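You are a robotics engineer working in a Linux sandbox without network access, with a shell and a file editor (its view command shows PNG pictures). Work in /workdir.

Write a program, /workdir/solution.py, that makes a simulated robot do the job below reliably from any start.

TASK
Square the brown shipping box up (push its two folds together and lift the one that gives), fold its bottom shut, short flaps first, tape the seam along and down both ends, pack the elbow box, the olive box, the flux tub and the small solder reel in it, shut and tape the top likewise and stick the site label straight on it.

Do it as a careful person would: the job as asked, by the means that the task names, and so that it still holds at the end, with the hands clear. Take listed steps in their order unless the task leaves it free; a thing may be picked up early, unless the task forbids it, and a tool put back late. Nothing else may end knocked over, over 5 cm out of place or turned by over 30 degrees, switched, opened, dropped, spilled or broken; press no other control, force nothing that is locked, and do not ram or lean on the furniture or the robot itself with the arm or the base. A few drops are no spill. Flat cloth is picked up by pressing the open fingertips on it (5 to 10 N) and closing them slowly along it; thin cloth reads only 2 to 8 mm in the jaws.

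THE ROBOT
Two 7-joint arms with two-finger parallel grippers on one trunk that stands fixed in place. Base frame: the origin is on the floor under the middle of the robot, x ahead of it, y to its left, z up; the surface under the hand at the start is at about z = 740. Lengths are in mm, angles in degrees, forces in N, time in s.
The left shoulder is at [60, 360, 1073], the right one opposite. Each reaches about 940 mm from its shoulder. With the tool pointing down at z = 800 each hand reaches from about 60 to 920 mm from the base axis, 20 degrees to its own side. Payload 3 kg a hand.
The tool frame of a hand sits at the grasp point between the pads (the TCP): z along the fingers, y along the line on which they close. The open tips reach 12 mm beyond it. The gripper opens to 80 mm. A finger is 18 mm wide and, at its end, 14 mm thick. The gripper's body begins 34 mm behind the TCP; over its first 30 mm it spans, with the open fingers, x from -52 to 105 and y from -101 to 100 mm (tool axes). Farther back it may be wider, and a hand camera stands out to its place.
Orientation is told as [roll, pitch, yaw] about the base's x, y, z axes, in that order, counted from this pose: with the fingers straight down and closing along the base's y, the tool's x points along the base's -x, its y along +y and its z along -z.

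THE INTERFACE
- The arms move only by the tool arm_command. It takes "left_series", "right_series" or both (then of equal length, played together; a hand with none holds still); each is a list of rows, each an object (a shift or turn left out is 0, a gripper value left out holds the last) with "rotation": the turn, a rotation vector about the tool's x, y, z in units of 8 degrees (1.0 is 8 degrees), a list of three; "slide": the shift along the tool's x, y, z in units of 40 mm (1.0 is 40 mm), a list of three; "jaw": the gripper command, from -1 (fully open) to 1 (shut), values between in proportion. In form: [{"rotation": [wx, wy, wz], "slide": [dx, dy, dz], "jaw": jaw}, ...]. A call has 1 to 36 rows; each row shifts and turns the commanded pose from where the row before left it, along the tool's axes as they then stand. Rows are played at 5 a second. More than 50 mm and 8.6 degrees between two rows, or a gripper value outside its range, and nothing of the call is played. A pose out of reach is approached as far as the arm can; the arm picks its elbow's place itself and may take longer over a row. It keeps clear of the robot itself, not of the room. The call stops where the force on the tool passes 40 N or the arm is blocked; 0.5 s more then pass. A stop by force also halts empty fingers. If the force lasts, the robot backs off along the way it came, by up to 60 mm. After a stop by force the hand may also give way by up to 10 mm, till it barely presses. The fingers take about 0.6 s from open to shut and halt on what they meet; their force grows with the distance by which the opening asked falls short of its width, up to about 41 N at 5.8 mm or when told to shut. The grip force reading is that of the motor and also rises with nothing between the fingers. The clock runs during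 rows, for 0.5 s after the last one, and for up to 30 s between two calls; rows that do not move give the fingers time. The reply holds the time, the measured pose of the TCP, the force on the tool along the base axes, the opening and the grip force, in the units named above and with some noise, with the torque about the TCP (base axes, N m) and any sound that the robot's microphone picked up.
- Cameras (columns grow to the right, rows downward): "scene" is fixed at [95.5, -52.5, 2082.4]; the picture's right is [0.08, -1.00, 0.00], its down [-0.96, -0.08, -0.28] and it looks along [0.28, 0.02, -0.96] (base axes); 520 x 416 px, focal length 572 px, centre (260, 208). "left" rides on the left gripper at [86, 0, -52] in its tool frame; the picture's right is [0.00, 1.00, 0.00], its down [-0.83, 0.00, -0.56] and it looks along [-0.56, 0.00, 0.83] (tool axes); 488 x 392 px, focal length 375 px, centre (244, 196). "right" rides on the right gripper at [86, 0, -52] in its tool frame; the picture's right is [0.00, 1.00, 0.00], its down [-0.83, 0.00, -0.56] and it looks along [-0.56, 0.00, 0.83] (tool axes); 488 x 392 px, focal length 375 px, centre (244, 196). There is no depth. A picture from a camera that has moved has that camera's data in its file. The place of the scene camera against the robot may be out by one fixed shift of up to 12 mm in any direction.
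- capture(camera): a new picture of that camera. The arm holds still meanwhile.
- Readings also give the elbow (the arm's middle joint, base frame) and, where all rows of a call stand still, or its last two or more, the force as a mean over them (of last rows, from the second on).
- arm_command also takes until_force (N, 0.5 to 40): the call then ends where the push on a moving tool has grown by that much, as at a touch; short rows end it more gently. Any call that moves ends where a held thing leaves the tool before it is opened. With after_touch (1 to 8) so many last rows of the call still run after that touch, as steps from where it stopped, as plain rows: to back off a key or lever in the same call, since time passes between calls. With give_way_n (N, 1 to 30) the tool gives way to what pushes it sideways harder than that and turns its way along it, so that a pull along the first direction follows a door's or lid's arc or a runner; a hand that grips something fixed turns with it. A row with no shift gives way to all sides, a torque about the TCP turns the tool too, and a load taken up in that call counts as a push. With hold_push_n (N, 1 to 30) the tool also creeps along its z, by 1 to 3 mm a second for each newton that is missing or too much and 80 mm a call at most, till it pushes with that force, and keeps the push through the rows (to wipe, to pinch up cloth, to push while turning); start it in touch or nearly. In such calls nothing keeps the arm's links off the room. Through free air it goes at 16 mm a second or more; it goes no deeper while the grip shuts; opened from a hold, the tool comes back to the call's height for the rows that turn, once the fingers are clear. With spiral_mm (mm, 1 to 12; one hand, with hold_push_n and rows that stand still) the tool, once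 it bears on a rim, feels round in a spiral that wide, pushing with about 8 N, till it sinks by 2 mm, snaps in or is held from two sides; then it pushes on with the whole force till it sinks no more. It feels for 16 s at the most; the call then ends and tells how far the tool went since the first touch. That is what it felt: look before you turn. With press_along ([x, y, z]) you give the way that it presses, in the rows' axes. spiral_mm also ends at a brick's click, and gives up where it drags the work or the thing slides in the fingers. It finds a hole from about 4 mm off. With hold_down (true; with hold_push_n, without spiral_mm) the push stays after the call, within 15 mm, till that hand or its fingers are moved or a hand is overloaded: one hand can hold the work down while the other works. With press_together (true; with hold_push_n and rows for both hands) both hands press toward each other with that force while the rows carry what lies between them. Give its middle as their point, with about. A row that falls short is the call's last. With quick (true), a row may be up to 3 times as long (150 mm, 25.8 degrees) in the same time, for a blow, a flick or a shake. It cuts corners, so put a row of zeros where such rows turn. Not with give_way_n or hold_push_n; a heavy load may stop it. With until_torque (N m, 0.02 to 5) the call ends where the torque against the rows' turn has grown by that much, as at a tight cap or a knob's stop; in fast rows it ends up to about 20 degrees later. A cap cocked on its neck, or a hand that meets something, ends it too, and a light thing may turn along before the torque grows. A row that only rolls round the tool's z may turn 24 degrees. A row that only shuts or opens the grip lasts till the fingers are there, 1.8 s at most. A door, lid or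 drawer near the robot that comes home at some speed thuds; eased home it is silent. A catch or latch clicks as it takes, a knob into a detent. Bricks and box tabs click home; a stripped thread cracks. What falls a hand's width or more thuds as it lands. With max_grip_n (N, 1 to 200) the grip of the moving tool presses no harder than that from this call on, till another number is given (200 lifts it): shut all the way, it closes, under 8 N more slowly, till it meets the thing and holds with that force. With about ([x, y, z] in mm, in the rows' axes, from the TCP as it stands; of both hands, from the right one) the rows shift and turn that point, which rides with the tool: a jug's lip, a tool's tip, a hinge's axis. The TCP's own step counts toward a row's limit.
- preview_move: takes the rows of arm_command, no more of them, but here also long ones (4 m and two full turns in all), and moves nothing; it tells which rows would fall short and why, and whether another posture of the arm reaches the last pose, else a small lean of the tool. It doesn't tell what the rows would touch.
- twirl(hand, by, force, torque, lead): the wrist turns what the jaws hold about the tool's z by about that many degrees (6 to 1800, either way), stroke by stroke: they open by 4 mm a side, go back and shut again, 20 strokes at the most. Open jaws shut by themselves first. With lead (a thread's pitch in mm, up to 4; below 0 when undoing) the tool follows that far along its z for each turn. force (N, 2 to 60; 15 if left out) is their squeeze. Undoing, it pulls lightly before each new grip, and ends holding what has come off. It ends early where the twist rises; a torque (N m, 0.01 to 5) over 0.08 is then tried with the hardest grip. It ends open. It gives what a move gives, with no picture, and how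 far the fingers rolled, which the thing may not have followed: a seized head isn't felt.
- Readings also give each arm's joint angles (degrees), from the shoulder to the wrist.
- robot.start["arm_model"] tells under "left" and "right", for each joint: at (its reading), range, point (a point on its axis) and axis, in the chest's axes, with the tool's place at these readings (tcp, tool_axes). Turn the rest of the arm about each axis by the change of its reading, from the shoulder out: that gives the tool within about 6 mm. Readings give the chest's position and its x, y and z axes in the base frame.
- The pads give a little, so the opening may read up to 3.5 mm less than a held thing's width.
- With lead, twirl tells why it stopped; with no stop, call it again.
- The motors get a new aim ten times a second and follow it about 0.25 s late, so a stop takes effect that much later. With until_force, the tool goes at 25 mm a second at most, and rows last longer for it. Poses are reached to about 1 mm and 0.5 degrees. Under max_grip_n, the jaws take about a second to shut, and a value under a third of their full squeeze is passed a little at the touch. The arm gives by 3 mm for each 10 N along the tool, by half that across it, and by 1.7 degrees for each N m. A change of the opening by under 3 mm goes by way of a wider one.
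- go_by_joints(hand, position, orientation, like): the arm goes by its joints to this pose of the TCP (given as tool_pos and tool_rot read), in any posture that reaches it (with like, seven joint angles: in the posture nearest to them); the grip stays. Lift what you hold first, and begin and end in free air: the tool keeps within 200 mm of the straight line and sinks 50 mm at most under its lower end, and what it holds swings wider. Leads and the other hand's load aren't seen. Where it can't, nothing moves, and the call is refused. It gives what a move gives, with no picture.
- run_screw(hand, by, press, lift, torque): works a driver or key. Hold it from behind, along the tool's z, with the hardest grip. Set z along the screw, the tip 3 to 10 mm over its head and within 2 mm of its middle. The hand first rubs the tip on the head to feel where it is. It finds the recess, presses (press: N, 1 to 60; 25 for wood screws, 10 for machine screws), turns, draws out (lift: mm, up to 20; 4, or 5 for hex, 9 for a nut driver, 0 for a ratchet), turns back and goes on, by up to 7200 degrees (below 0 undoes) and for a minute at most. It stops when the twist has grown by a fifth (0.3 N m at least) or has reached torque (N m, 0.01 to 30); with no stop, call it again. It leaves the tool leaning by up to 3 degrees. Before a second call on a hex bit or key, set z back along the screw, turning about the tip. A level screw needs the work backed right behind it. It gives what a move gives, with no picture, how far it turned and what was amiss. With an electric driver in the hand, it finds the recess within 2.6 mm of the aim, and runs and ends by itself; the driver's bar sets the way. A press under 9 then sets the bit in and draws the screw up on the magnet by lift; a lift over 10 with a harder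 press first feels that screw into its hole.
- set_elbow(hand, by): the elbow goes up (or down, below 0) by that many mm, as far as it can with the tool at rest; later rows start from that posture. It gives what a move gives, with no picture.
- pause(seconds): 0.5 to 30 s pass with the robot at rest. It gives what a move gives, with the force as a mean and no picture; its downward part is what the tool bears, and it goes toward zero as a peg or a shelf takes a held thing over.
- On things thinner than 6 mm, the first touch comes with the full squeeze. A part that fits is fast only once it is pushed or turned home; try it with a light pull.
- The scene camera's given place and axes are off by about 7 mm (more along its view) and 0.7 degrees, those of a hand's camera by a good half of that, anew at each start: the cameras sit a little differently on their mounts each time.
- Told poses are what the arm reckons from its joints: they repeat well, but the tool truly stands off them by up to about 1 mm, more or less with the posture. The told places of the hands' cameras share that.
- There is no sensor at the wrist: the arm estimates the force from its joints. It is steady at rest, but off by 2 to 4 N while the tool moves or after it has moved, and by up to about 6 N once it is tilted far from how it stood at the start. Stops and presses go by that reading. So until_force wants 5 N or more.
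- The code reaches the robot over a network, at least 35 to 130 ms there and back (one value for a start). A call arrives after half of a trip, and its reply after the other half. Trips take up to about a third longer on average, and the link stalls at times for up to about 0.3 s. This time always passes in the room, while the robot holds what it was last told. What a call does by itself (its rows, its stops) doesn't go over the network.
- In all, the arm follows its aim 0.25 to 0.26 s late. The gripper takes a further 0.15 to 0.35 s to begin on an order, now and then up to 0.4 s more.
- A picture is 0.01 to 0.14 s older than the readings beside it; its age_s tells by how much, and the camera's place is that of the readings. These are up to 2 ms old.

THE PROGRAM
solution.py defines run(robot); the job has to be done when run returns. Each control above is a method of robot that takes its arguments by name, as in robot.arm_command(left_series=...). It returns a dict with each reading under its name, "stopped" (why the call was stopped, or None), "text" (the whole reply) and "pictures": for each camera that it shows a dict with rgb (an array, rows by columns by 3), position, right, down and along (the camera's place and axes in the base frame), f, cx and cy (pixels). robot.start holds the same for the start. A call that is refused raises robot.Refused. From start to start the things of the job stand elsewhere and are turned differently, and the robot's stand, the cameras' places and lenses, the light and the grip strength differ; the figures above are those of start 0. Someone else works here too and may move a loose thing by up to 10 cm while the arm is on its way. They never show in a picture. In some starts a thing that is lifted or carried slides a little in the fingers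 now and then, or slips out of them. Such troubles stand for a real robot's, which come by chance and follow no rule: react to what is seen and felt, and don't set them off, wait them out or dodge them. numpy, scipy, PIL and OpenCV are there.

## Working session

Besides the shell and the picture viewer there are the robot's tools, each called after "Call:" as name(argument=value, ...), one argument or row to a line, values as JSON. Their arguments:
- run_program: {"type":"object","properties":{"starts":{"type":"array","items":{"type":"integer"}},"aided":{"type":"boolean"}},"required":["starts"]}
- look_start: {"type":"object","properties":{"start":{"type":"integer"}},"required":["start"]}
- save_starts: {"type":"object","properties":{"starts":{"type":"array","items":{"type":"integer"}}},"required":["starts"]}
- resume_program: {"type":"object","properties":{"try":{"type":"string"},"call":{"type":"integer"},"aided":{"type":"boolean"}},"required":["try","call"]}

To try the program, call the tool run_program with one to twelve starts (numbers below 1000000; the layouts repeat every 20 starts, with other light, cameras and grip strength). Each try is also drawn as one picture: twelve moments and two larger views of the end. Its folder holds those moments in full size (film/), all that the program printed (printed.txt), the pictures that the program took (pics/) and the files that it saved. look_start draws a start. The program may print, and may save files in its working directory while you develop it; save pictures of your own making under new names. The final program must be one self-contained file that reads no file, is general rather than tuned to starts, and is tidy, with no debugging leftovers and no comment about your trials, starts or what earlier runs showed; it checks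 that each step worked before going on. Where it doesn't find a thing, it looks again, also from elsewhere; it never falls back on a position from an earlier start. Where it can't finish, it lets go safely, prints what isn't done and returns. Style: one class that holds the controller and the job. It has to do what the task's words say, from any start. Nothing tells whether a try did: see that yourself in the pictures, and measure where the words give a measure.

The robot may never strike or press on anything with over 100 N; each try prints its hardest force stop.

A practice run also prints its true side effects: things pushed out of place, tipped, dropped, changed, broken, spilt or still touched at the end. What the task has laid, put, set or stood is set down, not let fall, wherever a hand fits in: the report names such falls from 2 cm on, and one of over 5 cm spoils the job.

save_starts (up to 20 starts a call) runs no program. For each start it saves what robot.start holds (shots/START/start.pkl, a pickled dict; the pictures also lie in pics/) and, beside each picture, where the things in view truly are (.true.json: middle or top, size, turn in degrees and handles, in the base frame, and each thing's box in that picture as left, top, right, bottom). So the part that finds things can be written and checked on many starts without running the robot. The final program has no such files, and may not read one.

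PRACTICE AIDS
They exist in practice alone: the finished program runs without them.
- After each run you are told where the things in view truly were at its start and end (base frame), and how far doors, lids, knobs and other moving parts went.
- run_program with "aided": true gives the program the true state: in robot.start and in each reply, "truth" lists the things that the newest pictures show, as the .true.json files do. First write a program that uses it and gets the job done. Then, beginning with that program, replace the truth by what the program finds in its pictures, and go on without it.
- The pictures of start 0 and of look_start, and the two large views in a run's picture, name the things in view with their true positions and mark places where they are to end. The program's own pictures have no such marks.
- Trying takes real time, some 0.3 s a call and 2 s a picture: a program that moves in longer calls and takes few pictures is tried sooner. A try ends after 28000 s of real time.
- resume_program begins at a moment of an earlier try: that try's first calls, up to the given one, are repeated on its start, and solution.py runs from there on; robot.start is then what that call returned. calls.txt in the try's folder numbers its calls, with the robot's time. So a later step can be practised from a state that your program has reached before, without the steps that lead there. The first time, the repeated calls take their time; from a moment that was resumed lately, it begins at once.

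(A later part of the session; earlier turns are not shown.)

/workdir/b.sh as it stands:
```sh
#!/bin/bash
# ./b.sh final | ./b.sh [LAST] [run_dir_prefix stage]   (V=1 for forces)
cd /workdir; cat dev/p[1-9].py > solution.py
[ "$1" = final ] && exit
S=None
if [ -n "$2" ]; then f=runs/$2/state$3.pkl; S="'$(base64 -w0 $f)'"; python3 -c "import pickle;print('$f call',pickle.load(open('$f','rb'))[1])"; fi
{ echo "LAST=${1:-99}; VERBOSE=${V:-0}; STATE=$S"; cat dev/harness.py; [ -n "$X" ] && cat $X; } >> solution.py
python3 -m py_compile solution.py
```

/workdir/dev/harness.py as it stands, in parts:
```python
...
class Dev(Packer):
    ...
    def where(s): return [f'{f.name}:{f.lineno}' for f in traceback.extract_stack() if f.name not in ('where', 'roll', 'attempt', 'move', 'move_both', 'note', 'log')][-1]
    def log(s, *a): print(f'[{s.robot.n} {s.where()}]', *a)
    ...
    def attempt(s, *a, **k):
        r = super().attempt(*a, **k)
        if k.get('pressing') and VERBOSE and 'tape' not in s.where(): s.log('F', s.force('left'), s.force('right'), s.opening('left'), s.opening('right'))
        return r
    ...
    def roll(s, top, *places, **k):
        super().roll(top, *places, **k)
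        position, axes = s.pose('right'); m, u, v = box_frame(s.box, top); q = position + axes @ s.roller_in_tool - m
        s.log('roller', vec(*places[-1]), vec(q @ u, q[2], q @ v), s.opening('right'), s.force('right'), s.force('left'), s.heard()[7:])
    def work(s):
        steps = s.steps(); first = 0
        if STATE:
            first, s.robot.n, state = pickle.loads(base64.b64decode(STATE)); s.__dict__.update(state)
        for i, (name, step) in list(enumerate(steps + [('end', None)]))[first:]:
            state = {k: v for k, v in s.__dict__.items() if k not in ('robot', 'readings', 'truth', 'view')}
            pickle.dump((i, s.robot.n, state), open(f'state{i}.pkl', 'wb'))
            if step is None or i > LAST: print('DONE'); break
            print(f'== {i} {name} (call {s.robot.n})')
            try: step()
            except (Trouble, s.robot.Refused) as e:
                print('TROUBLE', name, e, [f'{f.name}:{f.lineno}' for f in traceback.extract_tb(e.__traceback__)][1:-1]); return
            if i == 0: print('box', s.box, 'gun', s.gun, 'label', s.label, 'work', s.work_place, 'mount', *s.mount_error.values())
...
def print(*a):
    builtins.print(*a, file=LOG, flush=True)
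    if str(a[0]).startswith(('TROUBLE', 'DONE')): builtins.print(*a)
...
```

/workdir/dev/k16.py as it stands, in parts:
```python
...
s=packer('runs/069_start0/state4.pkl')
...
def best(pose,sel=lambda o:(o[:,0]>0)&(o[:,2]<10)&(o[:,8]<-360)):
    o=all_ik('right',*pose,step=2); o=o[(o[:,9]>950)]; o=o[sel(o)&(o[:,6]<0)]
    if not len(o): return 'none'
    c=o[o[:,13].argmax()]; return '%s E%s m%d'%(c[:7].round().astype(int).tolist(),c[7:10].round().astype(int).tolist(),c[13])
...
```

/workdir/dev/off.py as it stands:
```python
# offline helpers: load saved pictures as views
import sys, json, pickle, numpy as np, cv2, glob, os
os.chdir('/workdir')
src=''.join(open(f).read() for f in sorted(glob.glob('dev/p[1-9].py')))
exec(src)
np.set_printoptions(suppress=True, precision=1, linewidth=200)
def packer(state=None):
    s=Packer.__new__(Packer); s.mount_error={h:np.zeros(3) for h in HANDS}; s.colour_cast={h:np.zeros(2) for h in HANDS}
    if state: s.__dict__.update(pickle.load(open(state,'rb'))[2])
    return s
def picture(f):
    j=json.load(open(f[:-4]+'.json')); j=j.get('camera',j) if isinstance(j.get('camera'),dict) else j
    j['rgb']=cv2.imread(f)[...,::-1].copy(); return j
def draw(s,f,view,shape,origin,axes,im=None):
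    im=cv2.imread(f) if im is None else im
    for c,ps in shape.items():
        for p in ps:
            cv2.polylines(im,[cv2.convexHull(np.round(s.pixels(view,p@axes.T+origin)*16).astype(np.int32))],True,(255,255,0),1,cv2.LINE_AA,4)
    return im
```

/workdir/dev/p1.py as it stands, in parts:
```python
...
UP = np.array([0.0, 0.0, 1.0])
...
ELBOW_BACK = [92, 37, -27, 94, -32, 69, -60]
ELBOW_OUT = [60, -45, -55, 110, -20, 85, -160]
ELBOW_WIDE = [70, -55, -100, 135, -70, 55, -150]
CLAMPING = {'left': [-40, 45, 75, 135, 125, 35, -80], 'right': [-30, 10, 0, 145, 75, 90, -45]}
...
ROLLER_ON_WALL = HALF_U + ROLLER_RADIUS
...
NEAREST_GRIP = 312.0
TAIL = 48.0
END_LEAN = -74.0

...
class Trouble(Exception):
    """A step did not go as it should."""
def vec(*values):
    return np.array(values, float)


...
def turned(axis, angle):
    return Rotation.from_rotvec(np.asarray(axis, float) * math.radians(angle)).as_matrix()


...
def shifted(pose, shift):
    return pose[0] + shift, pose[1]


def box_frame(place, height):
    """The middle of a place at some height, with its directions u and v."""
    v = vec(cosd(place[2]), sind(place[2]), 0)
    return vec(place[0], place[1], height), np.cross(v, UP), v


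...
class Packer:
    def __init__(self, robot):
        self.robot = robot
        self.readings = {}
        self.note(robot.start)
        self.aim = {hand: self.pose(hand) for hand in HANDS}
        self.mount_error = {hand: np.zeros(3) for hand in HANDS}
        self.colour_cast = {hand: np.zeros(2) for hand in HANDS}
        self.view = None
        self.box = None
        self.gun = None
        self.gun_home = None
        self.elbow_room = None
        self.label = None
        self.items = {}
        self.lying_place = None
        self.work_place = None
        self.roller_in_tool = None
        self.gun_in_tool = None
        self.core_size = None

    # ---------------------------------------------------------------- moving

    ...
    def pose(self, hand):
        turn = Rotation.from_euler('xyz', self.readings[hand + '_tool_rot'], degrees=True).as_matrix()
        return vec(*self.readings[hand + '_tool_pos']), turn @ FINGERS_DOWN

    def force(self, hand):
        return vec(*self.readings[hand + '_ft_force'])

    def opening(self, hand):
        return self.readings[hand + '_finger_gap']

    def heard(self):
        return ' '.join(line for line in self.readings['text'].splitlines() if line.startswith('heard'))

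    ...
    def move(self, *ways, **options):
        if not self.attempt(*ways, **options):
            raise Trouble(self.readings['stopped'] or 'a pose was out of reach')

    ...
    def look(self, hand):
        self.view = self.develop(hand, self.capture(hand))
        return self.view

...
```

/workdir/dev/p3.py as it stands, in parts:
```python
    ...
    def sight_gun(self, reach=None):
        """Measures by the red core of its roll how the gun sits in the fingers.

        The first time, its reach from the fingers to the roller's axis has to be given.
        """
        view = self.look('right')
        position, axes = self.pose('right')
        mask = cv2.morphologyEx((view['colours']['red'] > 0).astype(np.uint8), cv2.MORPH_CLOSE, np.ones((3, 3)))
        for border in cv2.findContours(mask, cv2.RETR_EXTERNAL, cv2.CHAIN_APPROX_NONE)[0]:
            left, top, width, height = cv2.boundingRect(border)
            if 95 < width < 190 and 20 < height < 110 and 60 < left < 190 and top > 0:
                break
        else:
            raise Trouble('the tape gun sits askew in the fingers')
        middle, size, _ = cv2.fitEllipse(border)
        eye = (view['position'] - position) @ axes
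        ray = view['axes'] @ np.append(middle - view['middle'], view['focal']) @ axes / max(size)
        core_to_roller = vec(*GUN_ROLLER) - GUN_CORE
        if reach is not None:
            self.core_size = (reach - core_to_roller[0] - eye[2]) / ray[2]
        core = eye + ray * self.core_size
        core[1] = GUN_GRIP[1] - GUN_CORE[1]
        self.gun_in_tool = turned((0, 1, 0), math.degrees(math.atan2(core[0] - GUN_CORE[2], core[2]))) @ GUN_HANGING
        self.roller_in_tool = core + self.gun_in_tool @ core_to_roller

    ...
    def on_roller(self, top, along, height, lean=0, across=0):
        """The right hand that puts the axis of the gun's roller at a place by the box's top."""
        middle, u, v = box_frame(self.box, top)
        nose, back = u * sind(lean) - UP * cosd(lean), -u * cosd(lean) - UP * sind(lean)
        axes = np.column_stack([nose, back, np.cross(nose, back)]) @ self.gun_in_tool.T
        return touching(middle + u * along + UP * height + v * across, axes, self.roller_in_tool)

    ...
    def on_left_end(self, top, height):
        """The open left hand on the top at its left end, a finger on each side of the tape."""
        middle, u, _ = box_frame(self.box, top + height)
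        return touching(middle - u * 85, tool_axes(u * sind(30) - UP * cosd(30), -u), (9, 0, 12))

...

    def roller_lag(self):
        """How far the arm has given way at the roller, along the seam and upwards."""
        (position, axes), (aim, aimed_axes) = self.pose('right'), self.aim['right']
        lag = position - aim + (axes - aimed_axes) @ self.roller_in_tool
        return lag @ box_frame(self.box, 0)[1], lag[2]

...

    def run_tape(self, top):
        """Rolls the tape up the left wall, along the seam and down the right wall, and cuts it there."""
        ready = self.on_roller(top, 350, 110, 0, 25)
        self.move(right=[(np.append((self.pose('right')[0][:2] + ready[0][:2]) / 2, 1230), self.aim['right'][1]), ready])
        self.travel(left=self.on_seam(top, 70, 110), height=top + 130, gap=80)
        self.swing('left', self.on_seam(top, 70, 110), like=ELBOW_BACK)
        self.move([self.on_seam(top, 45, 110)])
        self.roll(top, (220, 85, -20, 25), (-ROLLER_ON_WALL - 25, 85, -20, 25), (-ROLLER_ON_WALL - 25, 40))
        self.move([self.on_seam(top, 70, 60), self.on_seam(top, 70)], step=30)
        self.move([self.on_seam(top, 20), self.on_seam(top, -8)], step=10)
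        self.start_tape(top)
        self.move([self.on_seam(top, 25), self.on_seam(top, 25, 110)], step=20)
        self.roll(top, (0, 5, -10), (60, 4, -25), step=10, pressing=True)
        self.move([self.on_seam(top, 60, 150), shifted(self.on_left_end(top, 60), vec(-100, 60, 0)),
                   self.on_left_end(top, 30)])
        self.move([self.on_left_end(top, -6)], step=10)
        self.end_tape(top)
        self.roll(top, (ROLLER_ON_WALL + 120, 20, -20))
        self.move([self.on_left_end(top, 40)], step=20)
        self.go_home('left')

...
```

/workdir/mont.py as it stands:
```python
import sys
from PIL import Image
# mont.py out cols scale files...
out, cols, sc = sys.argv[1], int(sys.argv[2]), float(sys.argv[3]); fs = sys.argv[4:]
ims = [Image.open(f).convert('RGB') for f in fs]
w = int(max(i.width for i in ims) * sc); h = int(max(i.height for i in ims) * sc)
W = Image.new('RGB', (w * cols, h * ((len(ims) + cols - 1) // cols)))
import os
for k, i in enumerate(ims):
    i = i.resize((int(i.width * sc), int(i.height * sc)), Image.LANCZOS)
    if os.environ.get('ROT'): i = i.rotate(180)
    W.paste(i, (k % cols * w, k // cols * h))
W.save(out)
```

Call:
resume_program(
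  try="runs/080_start1",
  call=116,
  aided=true,
)

```text
start 1: the program ran to its end; ended at 277 s after 9 calls; force stops 0; side effects: order gun is still touched; picture: runs/082_start1/film.png
truly, at the start (base frame, mm): elbow box middle [623.0, 253.0, 764.0], turned -83.0 degrees; brown shipping box inside top [527.0, -209.0, 828.0], turned -87.0 degrees; olive box middle [545.0, 146.0, 760.0], turned -83.0 degrees; flux tub middle [635.0, 154.0, 764.0], turned -83.0 degrees; small solder reel middle [533.0, 248.0, 759.0], turned -83.0 degrees; site label middle [762.0, 26.0, 815.0], turned -84.0 degrees; order tray middle [583.0, 203.0, 746.0], turned -83.0 degrees; brown shipping box back top flap middle [675.0, -370.0, 752.0], turned to 0.0 degrees (shut 90.0, open 0.0); brown shipping box back wall middle [581.0, -376.0, 752.0], turned to 178.0 degrees (shut 90.0, open 0.0); brown shipping box front top flap middle [665.0, -201.0, 742.0], turned to 0.0 degrees (shut 90.0, open 0.0); brown shipping box left top flap middle [659.0, -166.0, 749.0], turned to 0.0 degrees (shut 90.0, open 0.0); brown shipping box left wall middle [569.0, -171.0, 749.0], turned to 2.0 degrees (shut 90.0, open 0.0); brown shipping box back bottom flap middle [487.0, -381.0, 752.0], turned to 0.0 degrees (shut 90.0, open 0.0); brown shipping box front bottom flap middle [477.0, -212.0, 742.0], turned to 0.0 degrees (shut 90.0, open 0.0); brown shipping box left bottom flap middle [479.0, -176.0, 749.0], turned to 0.0 degrees (shut 90.0, open 0.0); shipping box leaflet middle [945.0, -343.0, 873.0], turned -89.0 degrees
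truly, at the end (base frame, mm): brown shipping box middle [434.0, -154.0, 876.0], turned -95.0 degrees; elbow box middle [623.0, 253.0, 764.0], turned -83.0 degrees; brown shipping box inside top [521.0, -161.0, 921.0], turned -95.0 degrees; olive box middle [545.0, 146.0, 760.0], turned -83.0 degrees; flux tub middle [635.0, 154.0, 764.0], turned -83.0 degrees; small solder reel middle [533.0, 248.0, 759.0], turned -83.0 degrees; site label middle [762.0, 26.0, 815.0], turned -84.0 degrees; brown shipping box left bottom flap middle [528.0, -80.0, 924.0], turned to 89.6 degrees (shut 90.0, open 0.0); brown shipping box left wall middle [531.0, -37.0, 876.0], turned to 91.4 degrees (shut 90.0, open 0.0); red tape gun middle [543.0, -431.0, 1223.0], turned -5.0 degrees; brown shipping box back bottom flap middle [573.0, -161.0, 953.0], turned to 53.4 degrees (shut 90.0, open 0.0); brown shipping box front bottom flap middle [469.0, -157.0, 953.0], turned to 53.4 degrees (shut 90.0, open 0.0); brown shipping box left top flap middle [531.0, -37.0, 787.0], turned to 0.0 degrees (shut 90.0, open 0.0); brown shipping box back wall middle [608.0, -164.0, 876.0], turned to 88.6 degrees (shut 90.0, open 0.0); brown shipping box right bottom flap middle [513.0, -237.0, 923.0], turned to 90.6 degrees (shut 90.0, open 0.0); order tray middle [583.0, 203.0, 746.0], turned -83.0 degrees
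truly, parts that move: brown shipping box back top flap turns from 90 (shut) to 0 (open) degrees: 0 at the start, 0 to 0 on the way, 0 at the end; brown shipping box back wall turns from 90 (shut) to 0 (open) degrees: 178 at the start, 88.6 to 178 on the way, 88.6 at the end; brown shipping box front top flap turns from 90 (shut) to 0 (open) degrees: 0 at the start, 0 to 1.2 on the way, 1.2 at the end; brown shipping box left top flap turns from 90 (shut) to 0 (open) degrees: 0 at the start, 0 to 0 on the way, 0 at the end; brown shipping box left wall turns from 90 (shut) to 0 (open) degrees: 2 at the start, 2 to 91.4 on the way, 91.4 at the end; brown shipping box back bottom flap turns from 90 (shut) to 0 (open) degrees: 0 at the start, 0 to 53.4 on the way, 53.4 at the end; brown shipping box front bottom flap turns from 90 (shut) to 0 (open) degrees: 0 at the start, 0 to 53.4 on the way, 53.4 at the end; brown shipping box left bottom flap turns from 90 (shut) to 0 (open) degrees: 0 at the start, 0 to 89.6 on the way, 89.6 at the end
```

```bash
cd /workdir && d=$(ls -d runs/*|tail -1); cat $d/log.txt | cut -c1-170; python3 mont.py /tmp/m.png 1 1.5 $(ls $d/pics/*.png | tail -1)
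```

```text
[2 run:1226] right hand out of reach, approached as far as the arm can: row 1 (row 1: the arm would meet the other arm; short by 20.0 mm and 0.0 degrees)
[2 run:1226] [ 368 -152  977] [ 90  22 -22 109 -42  67 -56] [  89  169 1337] [ 541   51 1352] [  64   36  -57   34   31  116 -145] [ 219 -191 1302]
[7 swing:1182] swing left [ 63. -43. -42. 134. -28.  81.  34.] [  4. -30.   4. 136.   2.  74.   7.]
```

View /tmp/m.png

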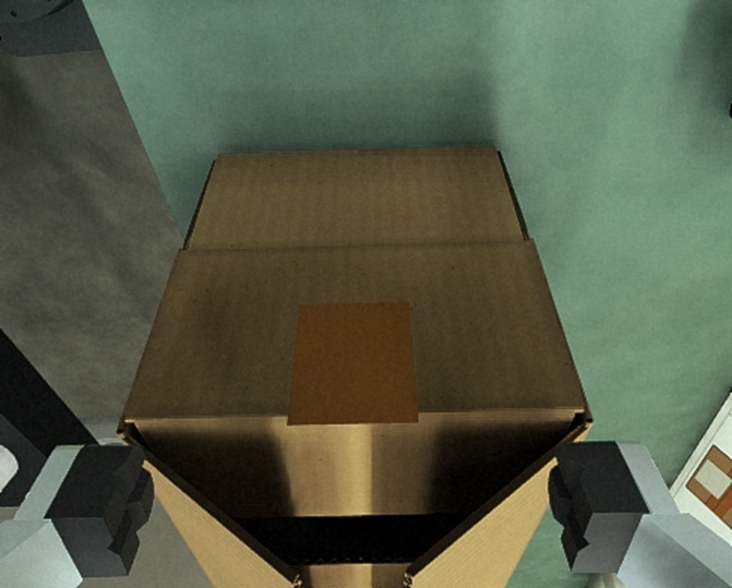

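```bash
cd /workdir
cat > dev/x.py <<'EOF'
class Dev(Dev):
    def start_tape(s, top):
        wall = -ROLLER_ON_WALL
        s.roll(top, (wall - 15, 0), (wall - 10, -44), step=25)
        for D in (44, 28, 10):
            for back, d in ((8, 14), (12, 20), (18, 27)):
                Packer.roll(s, top, (wall - back, -D), (wall - back, -D), step=15, pressing=True)
                s.roll(top, (wall + d, -D), step=46, pressing=True)
                if 'rip' in s.heard(): break
        s.roll(top, (wall + 14, -4), step=6, pressing=True)
        for height in (13, 16, 19):
            s.roll(top, (wall + 15, height - 6), (wall + 18, height), step=4, pressing=True)
            if s.roller_lag()[0] > -4: break
        s.roll(top, (wall + 26, height - 3), (wall + 38, height - 8, -3), step=4, pressing=True)
    def end_tape(s, top):
        wall = ROLLER_ON_WALL; L = -80
        s.roll(top, (105, 0, L), step=10, turn=4, pressing=True)
        for beyond in (4, 10, 16):
            s.roll(top, (wall + beyond, 4, L), (wall + beyond, -2, L), step=6, pressing=True)
            if s.roller_lag()[1] < -1: break
        for D in (2, 18, 34):
            for back, d in ((8, 5), (10, 8), (14, 12), (20, 16)):
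                Packer.roll(s, top, (wall + back, -D, L), (wall + back, -D, L), step=15, pressing=True)
                s.roll(top, (wall - d, -D, L), step=46, pressing=True)
                if 'rip' in s.heard(): break
        s.roll(top, (wall - 2, -34, L), step=6, pressing=True)
        s.roll(top, (wall - 8, 2 - TAIL, -41), step=6, turn=3, pressing=True)
        s.roll(top, (wall + 65, -TAIL, -37), step=10, pressing=True)
EOF
V=1 X=dev/x.py ./b.sh 5 073_start5 5
```

```text
runs/073_start5/state5.pkl call 61
```

Call:
resume_program(
  try="runs/073_start5",
  call=61,
  aided=true,
)

```text
start 5: the program ran to its end; ended at 321 s after 83 calls; force stops 1, the hardest at 48 N; side effects: order box front bottom is still touched; order gun is still touched; picture: runs/083_start5/film.png
truly, at the start (base frame, mm): elbow box middle [335.0, 120.0, 764.0], turned 68.0 degrees; brown shipping box inside top [389.0, -219.0, 828.0], turned -83.0 degrees; olive box middle [455.0, 177.0, 760.0], turned 68.0 degrees; flux tub middle [373.0, 213.0, 764.0], turned 68.0 degrees; small solder reel middle [417.0, 82.0, 759.0], turned 68.0 degrees; site label middle [597.0, 27.0, 815.0], turned -69.0 degrees; label feeder middle [621.0, 36.0, 777.0], turned -69.0 degrees; brown shipping box back top flap middle [546.0, -372.0, 752.0], turned to 0.0 degrees (shut 90.0, open 0.0); brown shipping box back wall middle [453.0, -383.0, 752.0], turned to 178.0 degrees (shut 90.0, open 0.0); order tray middle [394.0, 145.0, 746.0], turned 68.0 degrees; brown shipping box front top flap middle [526.0, -203.0, 742.0], turned to 0.0 degrees (shut 90.0, open 0.0); brown shipping box left top flap middle [518.0, -168.0, 749.0], turned to 0.0 degrees (shut 90.0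, open 0.0); brown shipping box back bottom flap middle [360.0, -394.0, 752.0], turned to 0.0 degrees (shut 90.0, open 0.0); brown shipping box left wall middle [429.0, -179.0, 749.0], turned to 2.0 degrees (shut 90.0, open 0.0); red tape gun middle [451.0, -627.0, 769.0], turned 13.0 degrees; shipping box leaflet middle [865.0, -195.0, 873.0], turned -86.0 degrees
truly, at the end (base frame, mm): brown shipping box middle [343.0, -787.0, 876.0], turned -103.0 degrees; elbow box middle [335.0, 120.0, 764.0], turned 68.0 degrees; olive box middle [455.0, 177.0, 760.0], turned 68.0 degrees; flux tub middle [373.0, 213.0, 764.0], turned 68.0 degrees; small solder reel middle [417.0, 82.0, 759.0], turned 68.0 degrees; site label middle [597.0, 27.0, 815.0], turned -69.0 degrees; brown shipping box left bottom flap middle [447.0, -728.0, 923.0], turned to 90.0 degrees (shut 90.0, open 0.0); brown shipping box left wall middle [456.0, -686.0, 876.0], turned to 91.5 degrees (shut 90.0, open 0.0); brown shipping box front bottom flap middle [385.0, -797.0, 927.0], turned to 90.3 degrees (shut 90.0, open 0.0); red tape gun middle [506.0, -633.0, 853.0], turned 5.0 degrees; brown shipping box left top flap middle [456.0, -686.0, 786.0], turned to 0.0 degrees (shut 90.0, open 0.0); brown shipping box back bottom flap middle [471.0, -813.0, 927.0], turned to 90.1 degrees (shut 90.0, open 0.0); brown shipping box front top flap middle [343.0, -787.0, 783.0], turned to 0.7 degrees (shut 90.0, open 0.0); order tray middle [394.0, 145.0, 746.0], turned 68.0 degrees
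truly, parts that move: brown shipping box back top flap turns from 90 (shut) to 0 (open) degrees: 0 at the start, -1 to 0.4 on the way, 0.2 at the end; brown shipping box back wall turns from 90 (shut) to 0 (open) degrees: 178 at the start, 88.1 to 178 on the way, 88.5 at the end; brown shipping box front top flap turns from 90 (shut) to 0 (open) degrees: 0 at the start, 0 to 3.9 on the way, 0.7 at the end; brown shipping box left top flap turns from 90 (shut) to 0 (open) degrees: 0 at the start, 0 to 0 on the way, 0 at the end; brown shipping box back bottom flap turns from 90 (shut) to 0 (open) degrees: 0 at the start, 0 to 90.3 on the way, 90.1 at the end; brown shipping box left wall turns from 90 (shut) to 0 (open) degrees: 2 at the start, 2 to 91.9 on the way, 91.5 at the end; brown shipping box front bottom flap turns from 90 (shut) to 0 (open) degrees: 51.5 at the start, 51.5 to 90.3 on the way, 90.3 at the end; brown shipping box right bottom flap turns from 90 (shut) to 0 (open) degrees: 89.7 at the start, 89.7 to 90.1 on the way, 90 at the end
TROUBLE tape its bottom stopped in row 10 (right hand): the force on the tool passed its limit at 48 N (the readings are from after the stop); the commanded pose is now the measured one ['tape_bottom:978', 'tape:973', 'put_gun_back:857']
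```

```bash
cd /workdir && d=$(ls -d runs/*|tail -1); tail -n +9 $d/log.txt | grep -v " F \[" | cut -c1-170; python3 mont.py /tmp/m.png 2 1.2 $(ls $d/pics/*.png | tail -2)
```

```text
[80 run_tape:938] roller [-161.1   40. ] [-160.3   38.8   -0.3] 21.8 [ 0.1  0.2 -5.2] [ 2.3 -0.1  0.2] 
[83 start_tape:1226] roller [-146.1  -44. ] [-145.3  -44.1   -0.9] 21.8 [ 1.3  0.2 -3.8] [ 3.5 -1.7 12.9] 
[85 start_tape:1230] roller [-122.1  -44. ] [-130.   -44.    -0.9] 22.2 [-1.2  3.2 -5.7] [ 3.2 -0.5 11. ] 
[87 start_tape:1230] roller [-116.1  -44. ] [-125.1  -44.1   -1.6] 22.6 [-0.8  1.2 -3.1] [ 2.5 -0.5 10.9] 
[89 start_tape:1230] roller [-109.1  -44. ] [-115.6  -43.8   -3.1] 23.0 [-0.2  2.7 -1. ] [ 1.7  0.2 11.1] 
[91 start_tape:1230] roller [-122.1  -28. ] [-131.2  -28.6   -1.2] 22.2 [-0.6  3.3 -4.2] [ 2.5 -2.4 11. ] 
[93 start_tape:1230] roller [-116.1  -28. ] [-126.1  -27.8   -2.2] 22.2 [-0.5  3.3 -3.7] [ 3.8 -1.8 11.9] rip
[95 start_tape:1230] roller [-122.1  -10. ] [-130.   -10.2    0.2] 22.2 [ 0.3  3.8 -3.9] [ 2.2 -1.9 11.7] 
[97 start_tape:1230] roller [-116.1  -10. ] [-125.9  -10.    -1.2] 22.2 [-1.5  3.2 -4.6] [ 1.9 -1.2  9.2] 
[99 start_tape:1230] roller [-109.1  -10. ] [-115.3  -10.    -1.6] 23.0 [-1.1  3.  -2.3] [ 2.7 -2.9 10. ] rip
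[100 start_tape:1232] roller [-122.1   -4. ] [-121.3   -3.5   -0.2] 22.6 [-0.5  0.1 -4.2] [ 2.5 -3.5  9.6] 
[101 start_tape:1234] roller [-118.1   13. ] [-118.2   14.2   -0.8] 22.6 [-0.8  0.7 -2.8] [ 2.8 -3.   9.8] 
[102 start_tape:1236] roller [-98.1   5.   -3. ] [-104.4    5.8   -0.2] 23.8 [-2.3  2.9 -3.3] [ 1.9 -0.5 11.6] rip
[104 run_tape:943] roller [ 60.   4. -25.] [60.9  4.6 -0.1] 21.8 [-2.9 -0.8 -3.2] [ 1.7 -1.5 -1.3] 
[107 end_tape:1239] heard: snap
[107 end_tape:1239] roller [105.   0. -80.] [104.6  -0.2   0.1] 21.8 [-5.1 -0.7 -2.2] [ 1.4  0.8 -0.7] snap
[108 end_tape:1241] roller [140.1  -2.  -80. ] [139.3   2.3   0.6] 21.8 [-4.6 -1.6 -1.4] [ 1.8 -0.3 -0.2] 
[109 end_tape:1241] roller [146.1  -2.  -80. ] [145.1   2.2   0.3] 21.8 [-3.4 -0.8 -1.1] [ 1.  -0.6 -0.1] 
[110 end_tape:1241] roller [152.1  -2.  -80. ] [151.2   1.7  -1.4] 21.8 [-3.9 -1.3 -0.3] [1.5 0.  0.6] 
[112 end_tape:1246] roller [131.1  -2.  -80. ] [133.1  -3.8  -1.2] 21.8 [-3.6 -2.3 -3.5] [ 0.4  1.6 -0.7] 
[114 end_tape:1246] roller [128.1  -2.  -80. ] [129.2  -4.   -1.3] 21.8 [-4.9 -2.2 -2.4] [ 1.9  0.6 -0.4] 
[116 end_tape:1246] roller [124.1  -2.  -80. ] [126.1  -3.4  -1.8] 21.8 [-4.  -1.9 -4.2] [ 0.4  1.6 -1.7] 
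[118 end_tape:1246] roller [120.1  -2.  -80. ] [122.1  -4.7  -0.3] 21.8 [-6.3 -1.9 -3.7] [ 0.9  1.  -2. ] 
[120 end_tape:1246] roller [131.1 -18.  -80. ] [130.4 -11.7  -0.9] 21.8 [-2.6 -1.9  1.3] [ 1.  -0.1 -0.8] 
[122 end_tape:1246] roller [128.1 -18.  -80. ] [130.  -16.2  -1.3] 21.8 [-3.5 -4.7  1.2] [0.6 0.6 0.5] 
[124 end_tape:1246] roller [124.1 -18.  -80. ] [125.3 -16.1  -0.4] 21.8 [-4.7 -4.1  1. ] [ 0.9 -0.4  0.2] 
[126 end_tape:1246] roller [120.1 -18.  -80. ] [121.6 -15.8  -0.1] 21.8 [-3.8 -2.2  0. ] [ 2.2  0.6 -0.1] 
[128 end_tape:1246] roller [131.1 -34.  -80. ] [131.9 -26.2  -0.8] 22.6 [-5.2 -3.1  3.4] [0.9 0.1 1.3] 
[130 end_tape:1246] roller [128.1 -34.  -80. ] [129.5 -27.5  -0.9] 23.0 [-5.3 -3.7  3.6] [ 1.3 -0.3 -0.6] 
[132 end_tape:1246] roller [124.1 -34.  -80. ] [125.8 -28.2  -0.2] 23.0 [-4.1 -4.4  3.8] [1.1 0.4 0.3] 
[134 end_tape:1246] roller [120.1 -34.  -80. ] [121.3 -28.4   0.3] 23.0 [-4.  -4.6  2. ] [ 0.9  1.7 -1.1] 
[135 end_tape:1248] roller [134.1 -34.  -80. ] [133.3 -28.6  -0.7] 23.0 [-5.6  0.9  2.3] [ 0.5  1.1 -1.7] 
[136 end_tape:1249] roller [128.1 -46.  -41. ] [129.  -46.1  -0.9] 21.8 [-0.9 -1.5 -5.3] [ 0.3 -1.2 -0.6] 
[137 end_tape:1250] roller [201.1 -48.  -37. ] [201.7 -47.7  -0.7] 21.8 [-0.7  0.3 -1.7] [ 0.9  0.7 -1.7] 
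[138 run_tape:948] roller [256.1  20.  -20. ] [256.5  20.5   0.2] 21.8 [-2.1 -2.3 -4.6] [ 3.1 -0.8 -0.8] 
[142 put_gun_back:855] STOP stopped in row 6 (right hand): touch [ 451.3  299.2 1152.7] [ 521.  -650.2 1016.5]
[144 put_gun_back:857] STOP stopped in row 10 (right hand): the force on the tool passed its limit at 48 N (the readings are from after th [ 451.2  299.7 1152.6] [ 404.4 
TROUBLE tape its bottom stopped in row 10 (right hand): the force on the tool passed its limit at 48 N (the readings are from after the stop); the commanded pose is now t
```

View /tmp/m.png

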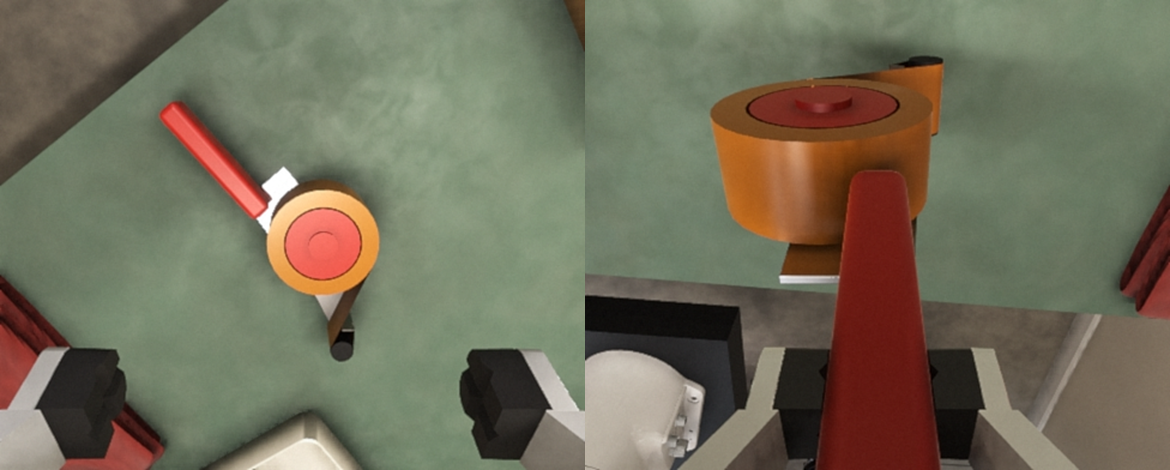

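```bash
cd /workdir
cat dev/k16.py | head -60; cat dev/lay.py | head -70
```

```text
exec(open('/workdir/dev/off.py').read())
A=vec; Rot=Rotation
exec(open('/workdir/dev/ik.py').read())
s=packer('runs/069_start0/state4.pkl')
s.gun_in_tool=turned((0,1,0),-5)@GUN_HANGING; s.roller_in_tool=vec(-23,32.5,265)
w=ROLLER_ON_WALL
def best(pose,sel=lambda o:(o[:,0]>0)&(o[:,2]<10)&(o[:,8]<-360)):
    o=all_ik('right',*pose,step=2); o=o[(o[:,9]>950)]; o=o[sel(o)&(o[:,6]<0)]
    if not len(o): return 'none'
    c=o[o[:,13].argmax()]; return '%s E%s m%d'%(c[:7].round().astype(int).tolist(),c[7:10].round().astype(int).tolist(),c[13])
for box in ((490,-160,-4),(490,-200,-4),(560,-200,-4)):
  for top in (929,846):
    s.box=vec(*box); print(box,top)
    for g in (-52,-62,-70,-78):
        print('  ',g,best(s.on_roller(top,w-10,-43,g)))
for gun in ((527,-548,-9),(599,-628,5),(500,-560,-25),(720,-560,-30),(480,-600,10)):
    s.gun=vec(*gun); print(gun)
    for p in (s.on_gun_handle(0,70,GUN_REACH-70),s.on_gun_handle(0),s.on_gun_handle(66),s.on_gun_handle(90,60)):
        print('  ',p[0].round(),best(p,lambda o:o[:,0]>-999), '|',best(p))
exec(open('/workdir/dev/off.py').read())
A=vec; Rot=Rotation
exec(open('/workdir/dev/ik.py').read())
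def layout(i):
    s=packer(); th={}
    for c in ['scene','left','right']:
        for t in json.load(open(f'shots/{i}/pics/000_{c}.true.json'))['things']: th[t['name']]=t
    t=th['brown shipping box inside'];a=np.radians(t['yaw']);e=np.array([np.cos(a),np.sin(a)]);f=np.array([-e[1],e[0]])
    s.box=vec(*(np.array(t['top'][:2])+f*45+e*85),t['yaw']+90)
    s.label=vec(*th['site label']['centre'][:2],th['site label']['yaw']+90)
    s.items={n:vec(*th[n]['centre'][:2],th[n]['yaw']) for n in ITEMS if n in th}
    s.th=th
    return s
```

```bash
cd /workdir && cat > dev/k19.py <<'EOF'
exec(open('/workdir/dev/k16.py').read().split('for box')[0])
for box in ((490,-160,-4),(490,-200,-4),(490,-200,3),(560,-200,-4)):
  for top in (929,846):
    s.box=vec(*box); print(box,top)
    for g,d,h in ((-80,10,-36),(-84,10,-36),(-80,-40,70)):
        print('  ',g,d,h,best(s.on_roller(top,w+d,h,g)))
EOF
python3 dev/k19.py
```

```text
(490, -160, -4) 929
   -80 10 -36 [59, -83, -99, 123, -7, 78, -191] E[-33, -672, 1100] m16
   -84 10 -36 [60, -85, -102, 121, -6, 80, -193] E[-29, -674, 1084] m14
   -80 -40 70 [56, -77, -88, 131, 3, 74, -185] E[-43, -661, 1148] m22
(490, -160, -4) 846
   -80 10 -36 [62, -85, -108, 120, -11, 76, -197] E[-19, -677, 1073] m12
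   -84 10 -36 [63, -88, -110, 117, -10, 79, -199] E[-13, -678, 1056] m10
   -80 -40 70 [58, -79, -97, 131, -3, 71, -191] E[-36, -668, 1124] m18
(490, -200, -4) 929
   -80 10 -36 [61, -81, -100, 116, -5, 83, -193] E[-22, -674, 1107] m16
   -84 10 -36 [62, -83, -103, 113, -4, 85, -195] E[-17, -677, 1093] m14
   -80 -40 70 [57, -75, -89, 124, 4, 79, -187] E[-37, -661, 1156] m22
(490, -200, -4) 846
   -80 10 -36 [63, -87, -107, 113, -12, 82, -197] E[-12, -678, 1066] m12
   -84 10 -36 [65, -89, -110, 109, -10, 84, -199] E[-5, -679, 1051] m10
   -80 -40 70 [59, -80, -98, 125, -3, 77, -191] E[-32, -670, 1119] m18
(490, -200, 3) 929
   -80 10 -36 [74, -83, -101, 103, -6, 91, -193] E[49, -685, 1097] m16
   -84 10 -36 [75, -84, -103, 100, -3, 92, -195] E[56, -686, 1086] m14
   -80 -40 70 [69, -76, -91, 112, 3, 86, -187] E[29, -676, 1149] m22
(490, -200, 3) 846
   -80 10 -36 [76, -86, -108, 100, -9, 89, -199] E[62, -687, 1068] m10
   -84 10 -36 [77, -91, -108, 96, -10, 92, -199] E[68, -685, 1043] m8
   -80 -40 70 [71, -81, -98, 113, -4, 84, -191] E[33, -683, 1111] m18
(560, -200, -4) 929
   -80 10 -36 [73, -81, -101, 106, -3, 82, -193] E[44, -685, 1105] m16
   -84 10 -36 [74, -83, -104, 103, -1, 84, -195] E[50, -686, 1091] m14
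   -80 -40 70 [69, -77, -91, 114, 3, 77, -185] E[29, -677, 1144] m22
(560, -200, -4) 846
   -80 10 -36 [75, -87, -107, 103, -9, 81, -197] E[55, -686, 1064] m11
   -84 10 -36 [77, -90, -109, 99, -7, 83, -199] E[62, -686, 1048] m9
   -80 -40 70 [71, -80, -99, 115, -1, 75, -191] E[36, -683, 1118] m18
```

```bash
cd /workdir && python3 - <<'EOF'
s=open('dev/p3.py').read()
a=s.index('    def roller_lag(self):'); b=s.index('    def run_tape(self, top):')
new='''    def roller_lift(self):
        """How far the arm has given way upwards at the roller."""
        (position, axes), (aim, aimed_axes) = self.pose('right'), self.aim['right']
        return (position - aim + (axes - aimed_axes) @ self.roller_in_tool)[2]

    def prised(self):
        """The angle by which the gun has tilted in the fingers, as told by how far it has prised them open."""
        return max(self.opening('right') - self.handle_width, 0) / GAP_PER_DEGREE

    def roller_place(self, top, side):
        """Where the roller truly is, along the seam and in height, while it bears on the wall at one side."""
        middle, u, v = box_frame(self.box, top)
        position, axes = self.pose('right')
        roller = position + turned(v, -side * self.prised()) @ axes @ self.roller_in_tool - middle
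        return roller @ u, roller[2]

    def bear_on_wall(self, top, side, height, push):
        """Rolls to a height on an end wall while pushing so much deeper, and tells whether tape was laid."""
        along, now = self.roller_place(top, side)
        if side * along < ROLLER_ON_WALL - 25:
            raise Trouble('the box gives way to the tape gun')
        shift = UP * (height - now) - side * push * box_frame(self.box, 0)[1]
        self.move(right=[shifted(self.aim['right'], shift)], step=4, pressing=True)
        return 'rip' in self.heard()

    def stick_on_wall(self, top, side, height, push):
        """Pushes the roller deeper step by step till the tape is heard to stick."""
        while not self.bear_on_wall(top, side, height, push):
            if self.prised() > MOST_PRISED:
                raise Trouble('the tape does not stick')

    def start_tape(self, top):
        """Presses the tape on the left wall and rolls it up onto the top, while the left hand holds the flaps shut."""
        wall = -ROLLER_ON_WALL
        self.roll(top, (wall - 15, 0, 3), (wall - 10, -TAIL, 3), step=25)
        self.roll(top, (wall + 8, -TAIL, 3), step=4, pressing=True)
        self.stick_on_wall(top, -1, -TAIL, 6)
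        self.bear_on_wall(top, -1, -TAIL, 3)
        self.bear_on_wall(top, -1, -5, 3)
        wall = max(wall, self.roller_place(top, -1)[0] - 6)
        self.roll(top, (wall + 4, -5), (wall + 4, 20), (wall + 40, 20), step=8, pressing=True)
        self.roll(top, (wall + 40, 14), (wall + 42, 7), step=3, pressing=True)
        if self.roller_lift() < 2:
            raise Trouble('the tape gun did not get onto the top')

    def end_tape(self, top):
        """Rolls the tape over the right edge and down the wall, and cuts it by raising the gun's handle.

        The gun lies nearly level, so that most of its push runs along it.
        """
        wall = ROLLER_ON_WALL
        self.roll(top, (110, 8, END_LEAN), step=10, turn=4, pressing=True)
        for beyond in (6, 14, 22):
            self.roll(top, (wall + beyond, 12, END_LEAN), (wall + beyond, -2, END_LEAN), step=6, pressing=True)
            if self.roller_lift() < -2:
                break
        else:
            raise Trouble('the tape gun did not get off the top')
        self.stick_on_wall(top, 1, -12, 2)
        self.bear_on_wall(top, 1, -30, 2)
        for push in (1, 2, 2, 2):
            if self.bear_on_wall(top, 1, -TAIL, push) or self.prised() > MOST_PRISED:
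                break
        wall = self.roller_place(top, 1)[0]
        self.roll(top, (wall - 8, -TAIL, -41), step=6, turn=3, pressing=True)
        self.roll(top, (wall + 65, -TAIL, -37), step=10, pressing=True)

'''
s=s[:a]+new+s[b:]
s=s.replace("self.roll(top, (0, 5, -10), (60, 4, -25), step=10, pressing=True)","""self.roll(top, (0, 6, -10), (60, 4, -25), step=10, pressing=True)
        if 'rip' not in self.heard():
            raise Trouble('no tape was laid along the seam')""")
s=s.replace("""        self.move([self.on_left_end(top, -6)], step=10)
""","""        self.move([self.on_left_end(top, -6)], step=10)
        self.roll(top, (112, 4, -25), step=10, pressing=True)
""")
s=s.replace("""        view = self.look('right')
        position, axes = self.pose('right')
        mask""","""        view = self.look('right')
        position, axes = self.pose('right')
        self.handle_width = self.opening('right')
        mask""")
open('dev/p3.py','w').write(s)
s=open('dev/p1.py').read()
s=s.replace("TAIL = 48.0\nEND_LEAN = -74.0","TAIL = 45.0\nEND_LEAN = -78.0\nGAP_PER_DEGREE, MOST_PRISED = 0.36, 23.0")
s=s.replace("        self.core_size = None\n","        self.core_size = None\n        self.handle_width = None\n")
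s=s.replace("ELBOW_OUT = [60, -45, -55, 110, -20, 85, -160]\n","")
open('dev/p1.py','w').write(s)
s=open('dev/harness.py').read()
s=s.replace("    def work(s):","""    def bear_on_wall(s, top, side, *a):
        r = super().bear_on_wall(top, side, *a); s.log('   wall', a, vec(*s.roller_place(top, side)), 'pry %.1f' % s.prised(), s.force('right'), s.heard()[7:]); return r
    def work(s):""")
s=s.replace("if k.get('pressing') and VERBOSE and 'tape' not in s.where()","if k.get('pressing') and VERBOSE and 'tape' not in s.where() and 'wall' not in s.where()")
open('dev/harness.py','w').write(s)
EOF
V=1 ./b.sh 5 073_start5 5
```

```text
runs/073_start5/state5.pkl call 61
```

Call:
resume_program(
  try="runs/073_start5",
  call=61,
  aided=true,
)

```text
start 5: the program ran to its end; ended at 322 s after 72 calls; force stops 0; side effects: none; picture: runs/084_start5/film.png
truly, at the start (base frame, mm): elbow box middle [335.0, 120.0, 764.0], turned 68.0 degrees; brown shipping box inside top [389.0, -219.0, 828.0], turned -83.0 degrees; olive box middle [455.0, 177.0, 760.0], turned 68.0 degrees; flux tub middle [373.0, 213.0, 764.0], turned 68.0 degrees; small solder reel middle [417.0, 82.0, 759.0], turned 68.0 degrees; site label middle [597.0, 27.0, 815.0], turned -69.0 degrees; label feeder middle [621.0, 36.0, 777.0], turned -69.0 degrees; brown shipping box back top flap middle [546.0, -372.0, 752.0], turned to 0.0 degrees (shut 90.0, open 0.0); brown shipping box back wall middle [453.0, -383.0, 752.0], turned to 178.0 degrees (shut 90.0, open 0.0); order tray middle [394.0, 145.0, 746.0], turned 68.0 degrees; brown shipping box front top flap middle [526.0, -203.0, 742.0], turned to 0.0 degrees (shut 90.0, open 0.0); brown shipping box left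 top flap middle [518.0, -168.0, 749.0], turned to 0.0 degrees (shut 90.0, open 0.0); brown shipping box back bottom flap middle [360.0, -394.0, 752.0], turned to 0.0 degrees (shut 90.0, open 0.0); brown shipping box left wall middle [429.0, -179.0, 749.0], turned to 2.0 degrees (shut 90.0, open 0.0); red tape gun middle [451.0, -627.0, 769.0], turned 13.0 degrees; shipping box leaflet middle [865.0, -195.0, 873.0], turned -86.0 degrees
truly, at the end (base frame, mm): brown shipping box middle [403.0, -197.0, 876.0], turned -94.0 degrees; elbow box middle [335.0, 120.0, 764.0], turned 68.0 degrees; brown shipping box inside top [489.0, -203.0, 921.0], turned -94.0 degrees; olive box middle [455.0, 177.0, 760.0], turned 68.0 degrees; flux tub middle [373.0, 213.0, 764.0], turned 68.0 degrees; small solder reel middle [417.0, 82.0, 759.0], turned 68.0 degrees; site label middle [597.0, 27.0, 815.0], turned -69.0 degrees; brown shipping box right bottom flap middle [483.0, -279.0, 922.0], turned to 91.0 degrees (shut 90.0, open 0.0); brown shipping box right wall middle [481.0, -322.0, 876.0], turned to 91.7 degrees (shut 90.0, open 0.0); brown shipping box front bottom flap middle [446.0, -200.0, 927.0], turned to 90.3 degrees (shut 90.0, open 0.0); brown shipping box back bottom flap middle [533.0, -201.0, 927.0], turned to 90.2 degrees (shut 90.0, open 0.0); brown shipping box right top flap middle [481.0, -322.0, 787.0], turned to -0.0 degrees (shut 90.0, open 0.0); red tape gun middle [462.0, -639.0, 769.0], turned 5.0 degrees; brown shipping box back wall middle [576.0, -204.0, 876.0], turned to 88.3 degrees (shut 90.0, open 0.0); order tray middle [394.0, 145.0, 746.0], turned 68.0 degrees; brown shipping box left bottom flap middle [496.0, -122.0, 923.0], turned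 to 90.4 degrees (shut 90.0, open 0.0)
truly, parts that move: brown shipping box back top flap turns from 90 (shut) to 0 (open) degrees: 0 at the start, -1.7 to 1 on the way, 0.8 at the end; brown shipping box back wall turns from 90 (shut) to 0 (open) degrees: 178 at the start, 88.1 to 178 on the way, 88.3 at the end; brown shipping box front top flap turns from 90 (shut) to 0 (open) degrees: 0 at the start, 0 to 4.5 on the way, 1.8 at the end; brown shipping box left top flap turns from 90 (shut) to 0 (open) degrees: 0 at the start, 0 to 0 on the way, 0 at the end; brown shipping box back bottom flap turns from 90 (shut) to 0 (open) degrees: 0 at the start, 0 to 90.3 on the way, 90.2 at the end; brown shipping box left wall turns from 90 (shut) to 0 (open) degrees: 2 at the start, 2 to 91.9 on the way, 91.7 at the end; brown shipping box front bottom flap turns from 90 (shut) to 0 (open) degrees: 51.5 at the start, 51.5 to 90.4 on the way, 90.3 at the end; brown shipping box right bottom flap turns from 90 (shut) to 0 (open) degrees: 89.7 at the start, 89.7 to 91.2 on the way, 91 at the end
TROUBLE tape its bottom the tape does not run the whole way ['tape_bottom:1001']
```

```bash
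cd /workdir && d=$(ls -d runs/*|tail -1); tail -n +9 $d/log.txt | grep -v " F \[" | cut -c1-170; python3 mont.py /tmp/m.png 2 1.2 $(ls $d/pics/*.png | tail -2)
```

```text
[80 run_tape:958] roller [-161.1   40. ] [-160.5   41.2    3.3] 21.8 [ 0.  -2.7 -3.5] [ 1.6 -0.9 -0.3] 
[83 start_tape:918] roller [-146.1  -45.     3. ] [-146.7  -46.3   -1.8] 21.8 [ 0.6 -0.4 -3.3] [ 4.1 -1.5 14.1] 
[84 start_tape:919] roller [-128.1  -45.     3. ] [-135.3  -47.    -1.9] 21.8 [-0.9  2.7 -5. ] [ 3.8 -1.5 13.1] 
[85 bear_on_wall:1227]    wall (-45.0, 6) [-135.5  -45.1] pry 1.1 [-0.9  1.8 -4.4] 
[86 bear_on_wall:1227]    wall (-45.0, 6) [-135.2  -45.9] pry 2.2 [-0.6  1.6 -4.3] 
[87 bear_on_wall:1227]    wall (-45.0, 6) [-134.5  -46. ] pry 3.3 [-0.4  2.5 -3.4] 
[88 bear_on_wall:1227]    wall (-45.0, 6) [-134.3  -45. ] pry 4.4 [-0.1  2.5 -2.9] 
[89 bear_on_wall:1227]    wall (-45.0, 6) [-133.7  -45.6] pry 5.6 [ 0.8  2.8 -4.3] 
[90 bear_on_wall:1227]    wall (-45.0, 6) [-132.8  -45.3] pry 6.7 [ 0.7  2.6 -3.3] 
[91 bear_on_wall:1227]    wall (-45.0, 6) [-132.2  -44.5] pry 7.8 [ 0.1  3.  -4.1] 
[92 bear_on_wall:1227]    wall (-45.0, 6) [-131.9  -44.8] pry 8.9 [-0.8  2.5 -4.6] rip
[93 bear_on_wall:1227]    wall (-45.0, 3) [-134.9  -45.1] pry 10.0 [ 0.1  2.8 -5.3] 
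[94 bear_on_wall:1227]    wall (-5, 3) [-131.    -5.7] pry 10.0 [-0.2  4.2 -4.3] rip, rip
[95 start_tape:924] roller [-96.1  20. ] [-96.3  19.5  -0.8] 21.8 [-0.7 -0.4 -1.9] [ 2.3 -2.3 11.8] 
[96 start_tape:925] roller [-94.1   7. ] [-97.3  18.6  -0.7] 21.8 [-1.4  2.7 24.5] [ 2.  -2.1 10.7] rip
[98 run_tape:963] roller [ 60.   4. -25.] [57.6  5.9 -1.7] 23.8 [-3.2  1.1  2.2] [ 1.7 -1.1 -0.7] rip, rip, rip, rip
[101 run_tape:969] roller [112.   4. -25.] [107.5   5.9  -1.2] 23.8 [-1.4  1.   3.1] [ 2.1 -0.5 10.7] rip
[102 end_tape:935] roller [110.   8. -78.] [109.6   7.1  -0.2] 22.2 [-4.9 -2.5 -0.9] [2.1 0.5 8.4] rip
[103 end_tape:937] roller [142.1  -2.  -78. ] [141.6  -4.1  -0.3] 21.8 [-4.6 -1.8 -2.7] [ 1.5 -0.2  8.3] 
[104 bear_on_wall:1227]    wall (-12, 2) [142.1 -16.2] pry 1.1 [-5.3 -3.2 -3.2] 
[105 bear_on_wall:1227]    wall (-12, 2) [140.7 -12.8] pry 1.1 [-5.  -4.1 -3.6] 
[106 bear_on_wall:1227]    wall (-12, 2) [141.6 -17.1] pry 2.2 [-4.7 -4.  -3.7] 
[107 bear_on_wall:1227]    wall (-12, 2) [140.8 -17.2] pry 3.3 [-4.2 -5.1 -3.1] 
[108 bear_on_wall:1227]    wall (-12, 2) [140.8 -16.2] pry 4.4 [-4.6 -4.  -3.4] 
[109 bear_on_wall:1227]    wall (-12, 2) [141.5 -17.3] pry 5.6 [-4.1 -3.7 -4. ] 
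[110 bear_on_wall:1227]    wall (-12, 2) [141.9 -17. ] pry 6.7 [-3.2 -3.7 -3.4] 
[111 bear_on_wall:1227]    wall (-12, 2) [142.3 -16.8] pry 7.8 [-3.7 -4.9 -3.5] 
[112 bear_on_wall:1227]    wall (-12, 2) [142.4 -16.3] pry 8.9 [-3.9 -5.7 -4.1] 
[113 bear_on_wall:1227]    wall (-12, 2) [143.5 -17.3] pry 10.0 [-4.2 -6.2 -4.1] 
[114 bear_on_wall:1227]    wall (-12, 2) [141.1 -11.9] pry 10.0 [-4.5 -4.2 -4.5] 
[115 bear_on_wall:1227]    wall (-12, 2) [142.1 -15. ] pry 10.8 [-3.9 -6.4 -4.3] snap, rip
[116 bear_on_wall:1227]    wall (-30, 2) [143.2 -35.1] pry 11.9 [-5.2 -6.  -3. ] 
[117 bear_on_wall:1227]    wall (-45.0, 1) [141.9 -44.8] pry 11.9 [-3.7 -6.5 -2.8] rip
[118 end_tape:948] roller [133.9 -45.  -41. ] [133.1 -45.8  -0.9] 26.1 [-4.8 -2.3 -4.4] [ 1.6  0.3 11.6] 
[119 end_tape:949] heard: snap
[119 end_tape:949] roller [206.9 -45.  -37. ] [206.4 -45.2  -0.8] 26.1 [-3.4 -0.6 -3.6] [ 3.  -0.1 11.2] snap
[120 run_tape:971] roller [256.1  20.  -20. ] [256.1  19.9   0.5] 23.4 [-1.7 -1.3 -5.2] [ 0.9  0.1 10.5] 
[124 put_gun_back:857] STOP stopped in row 5 (right hand): touch [ 449.7  300.3 1149.4] [ 520.8 -651.6 1019.6]
TROUBLE tape its bottom the tape does not run the whole way ['tape_bottom:1001']
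```

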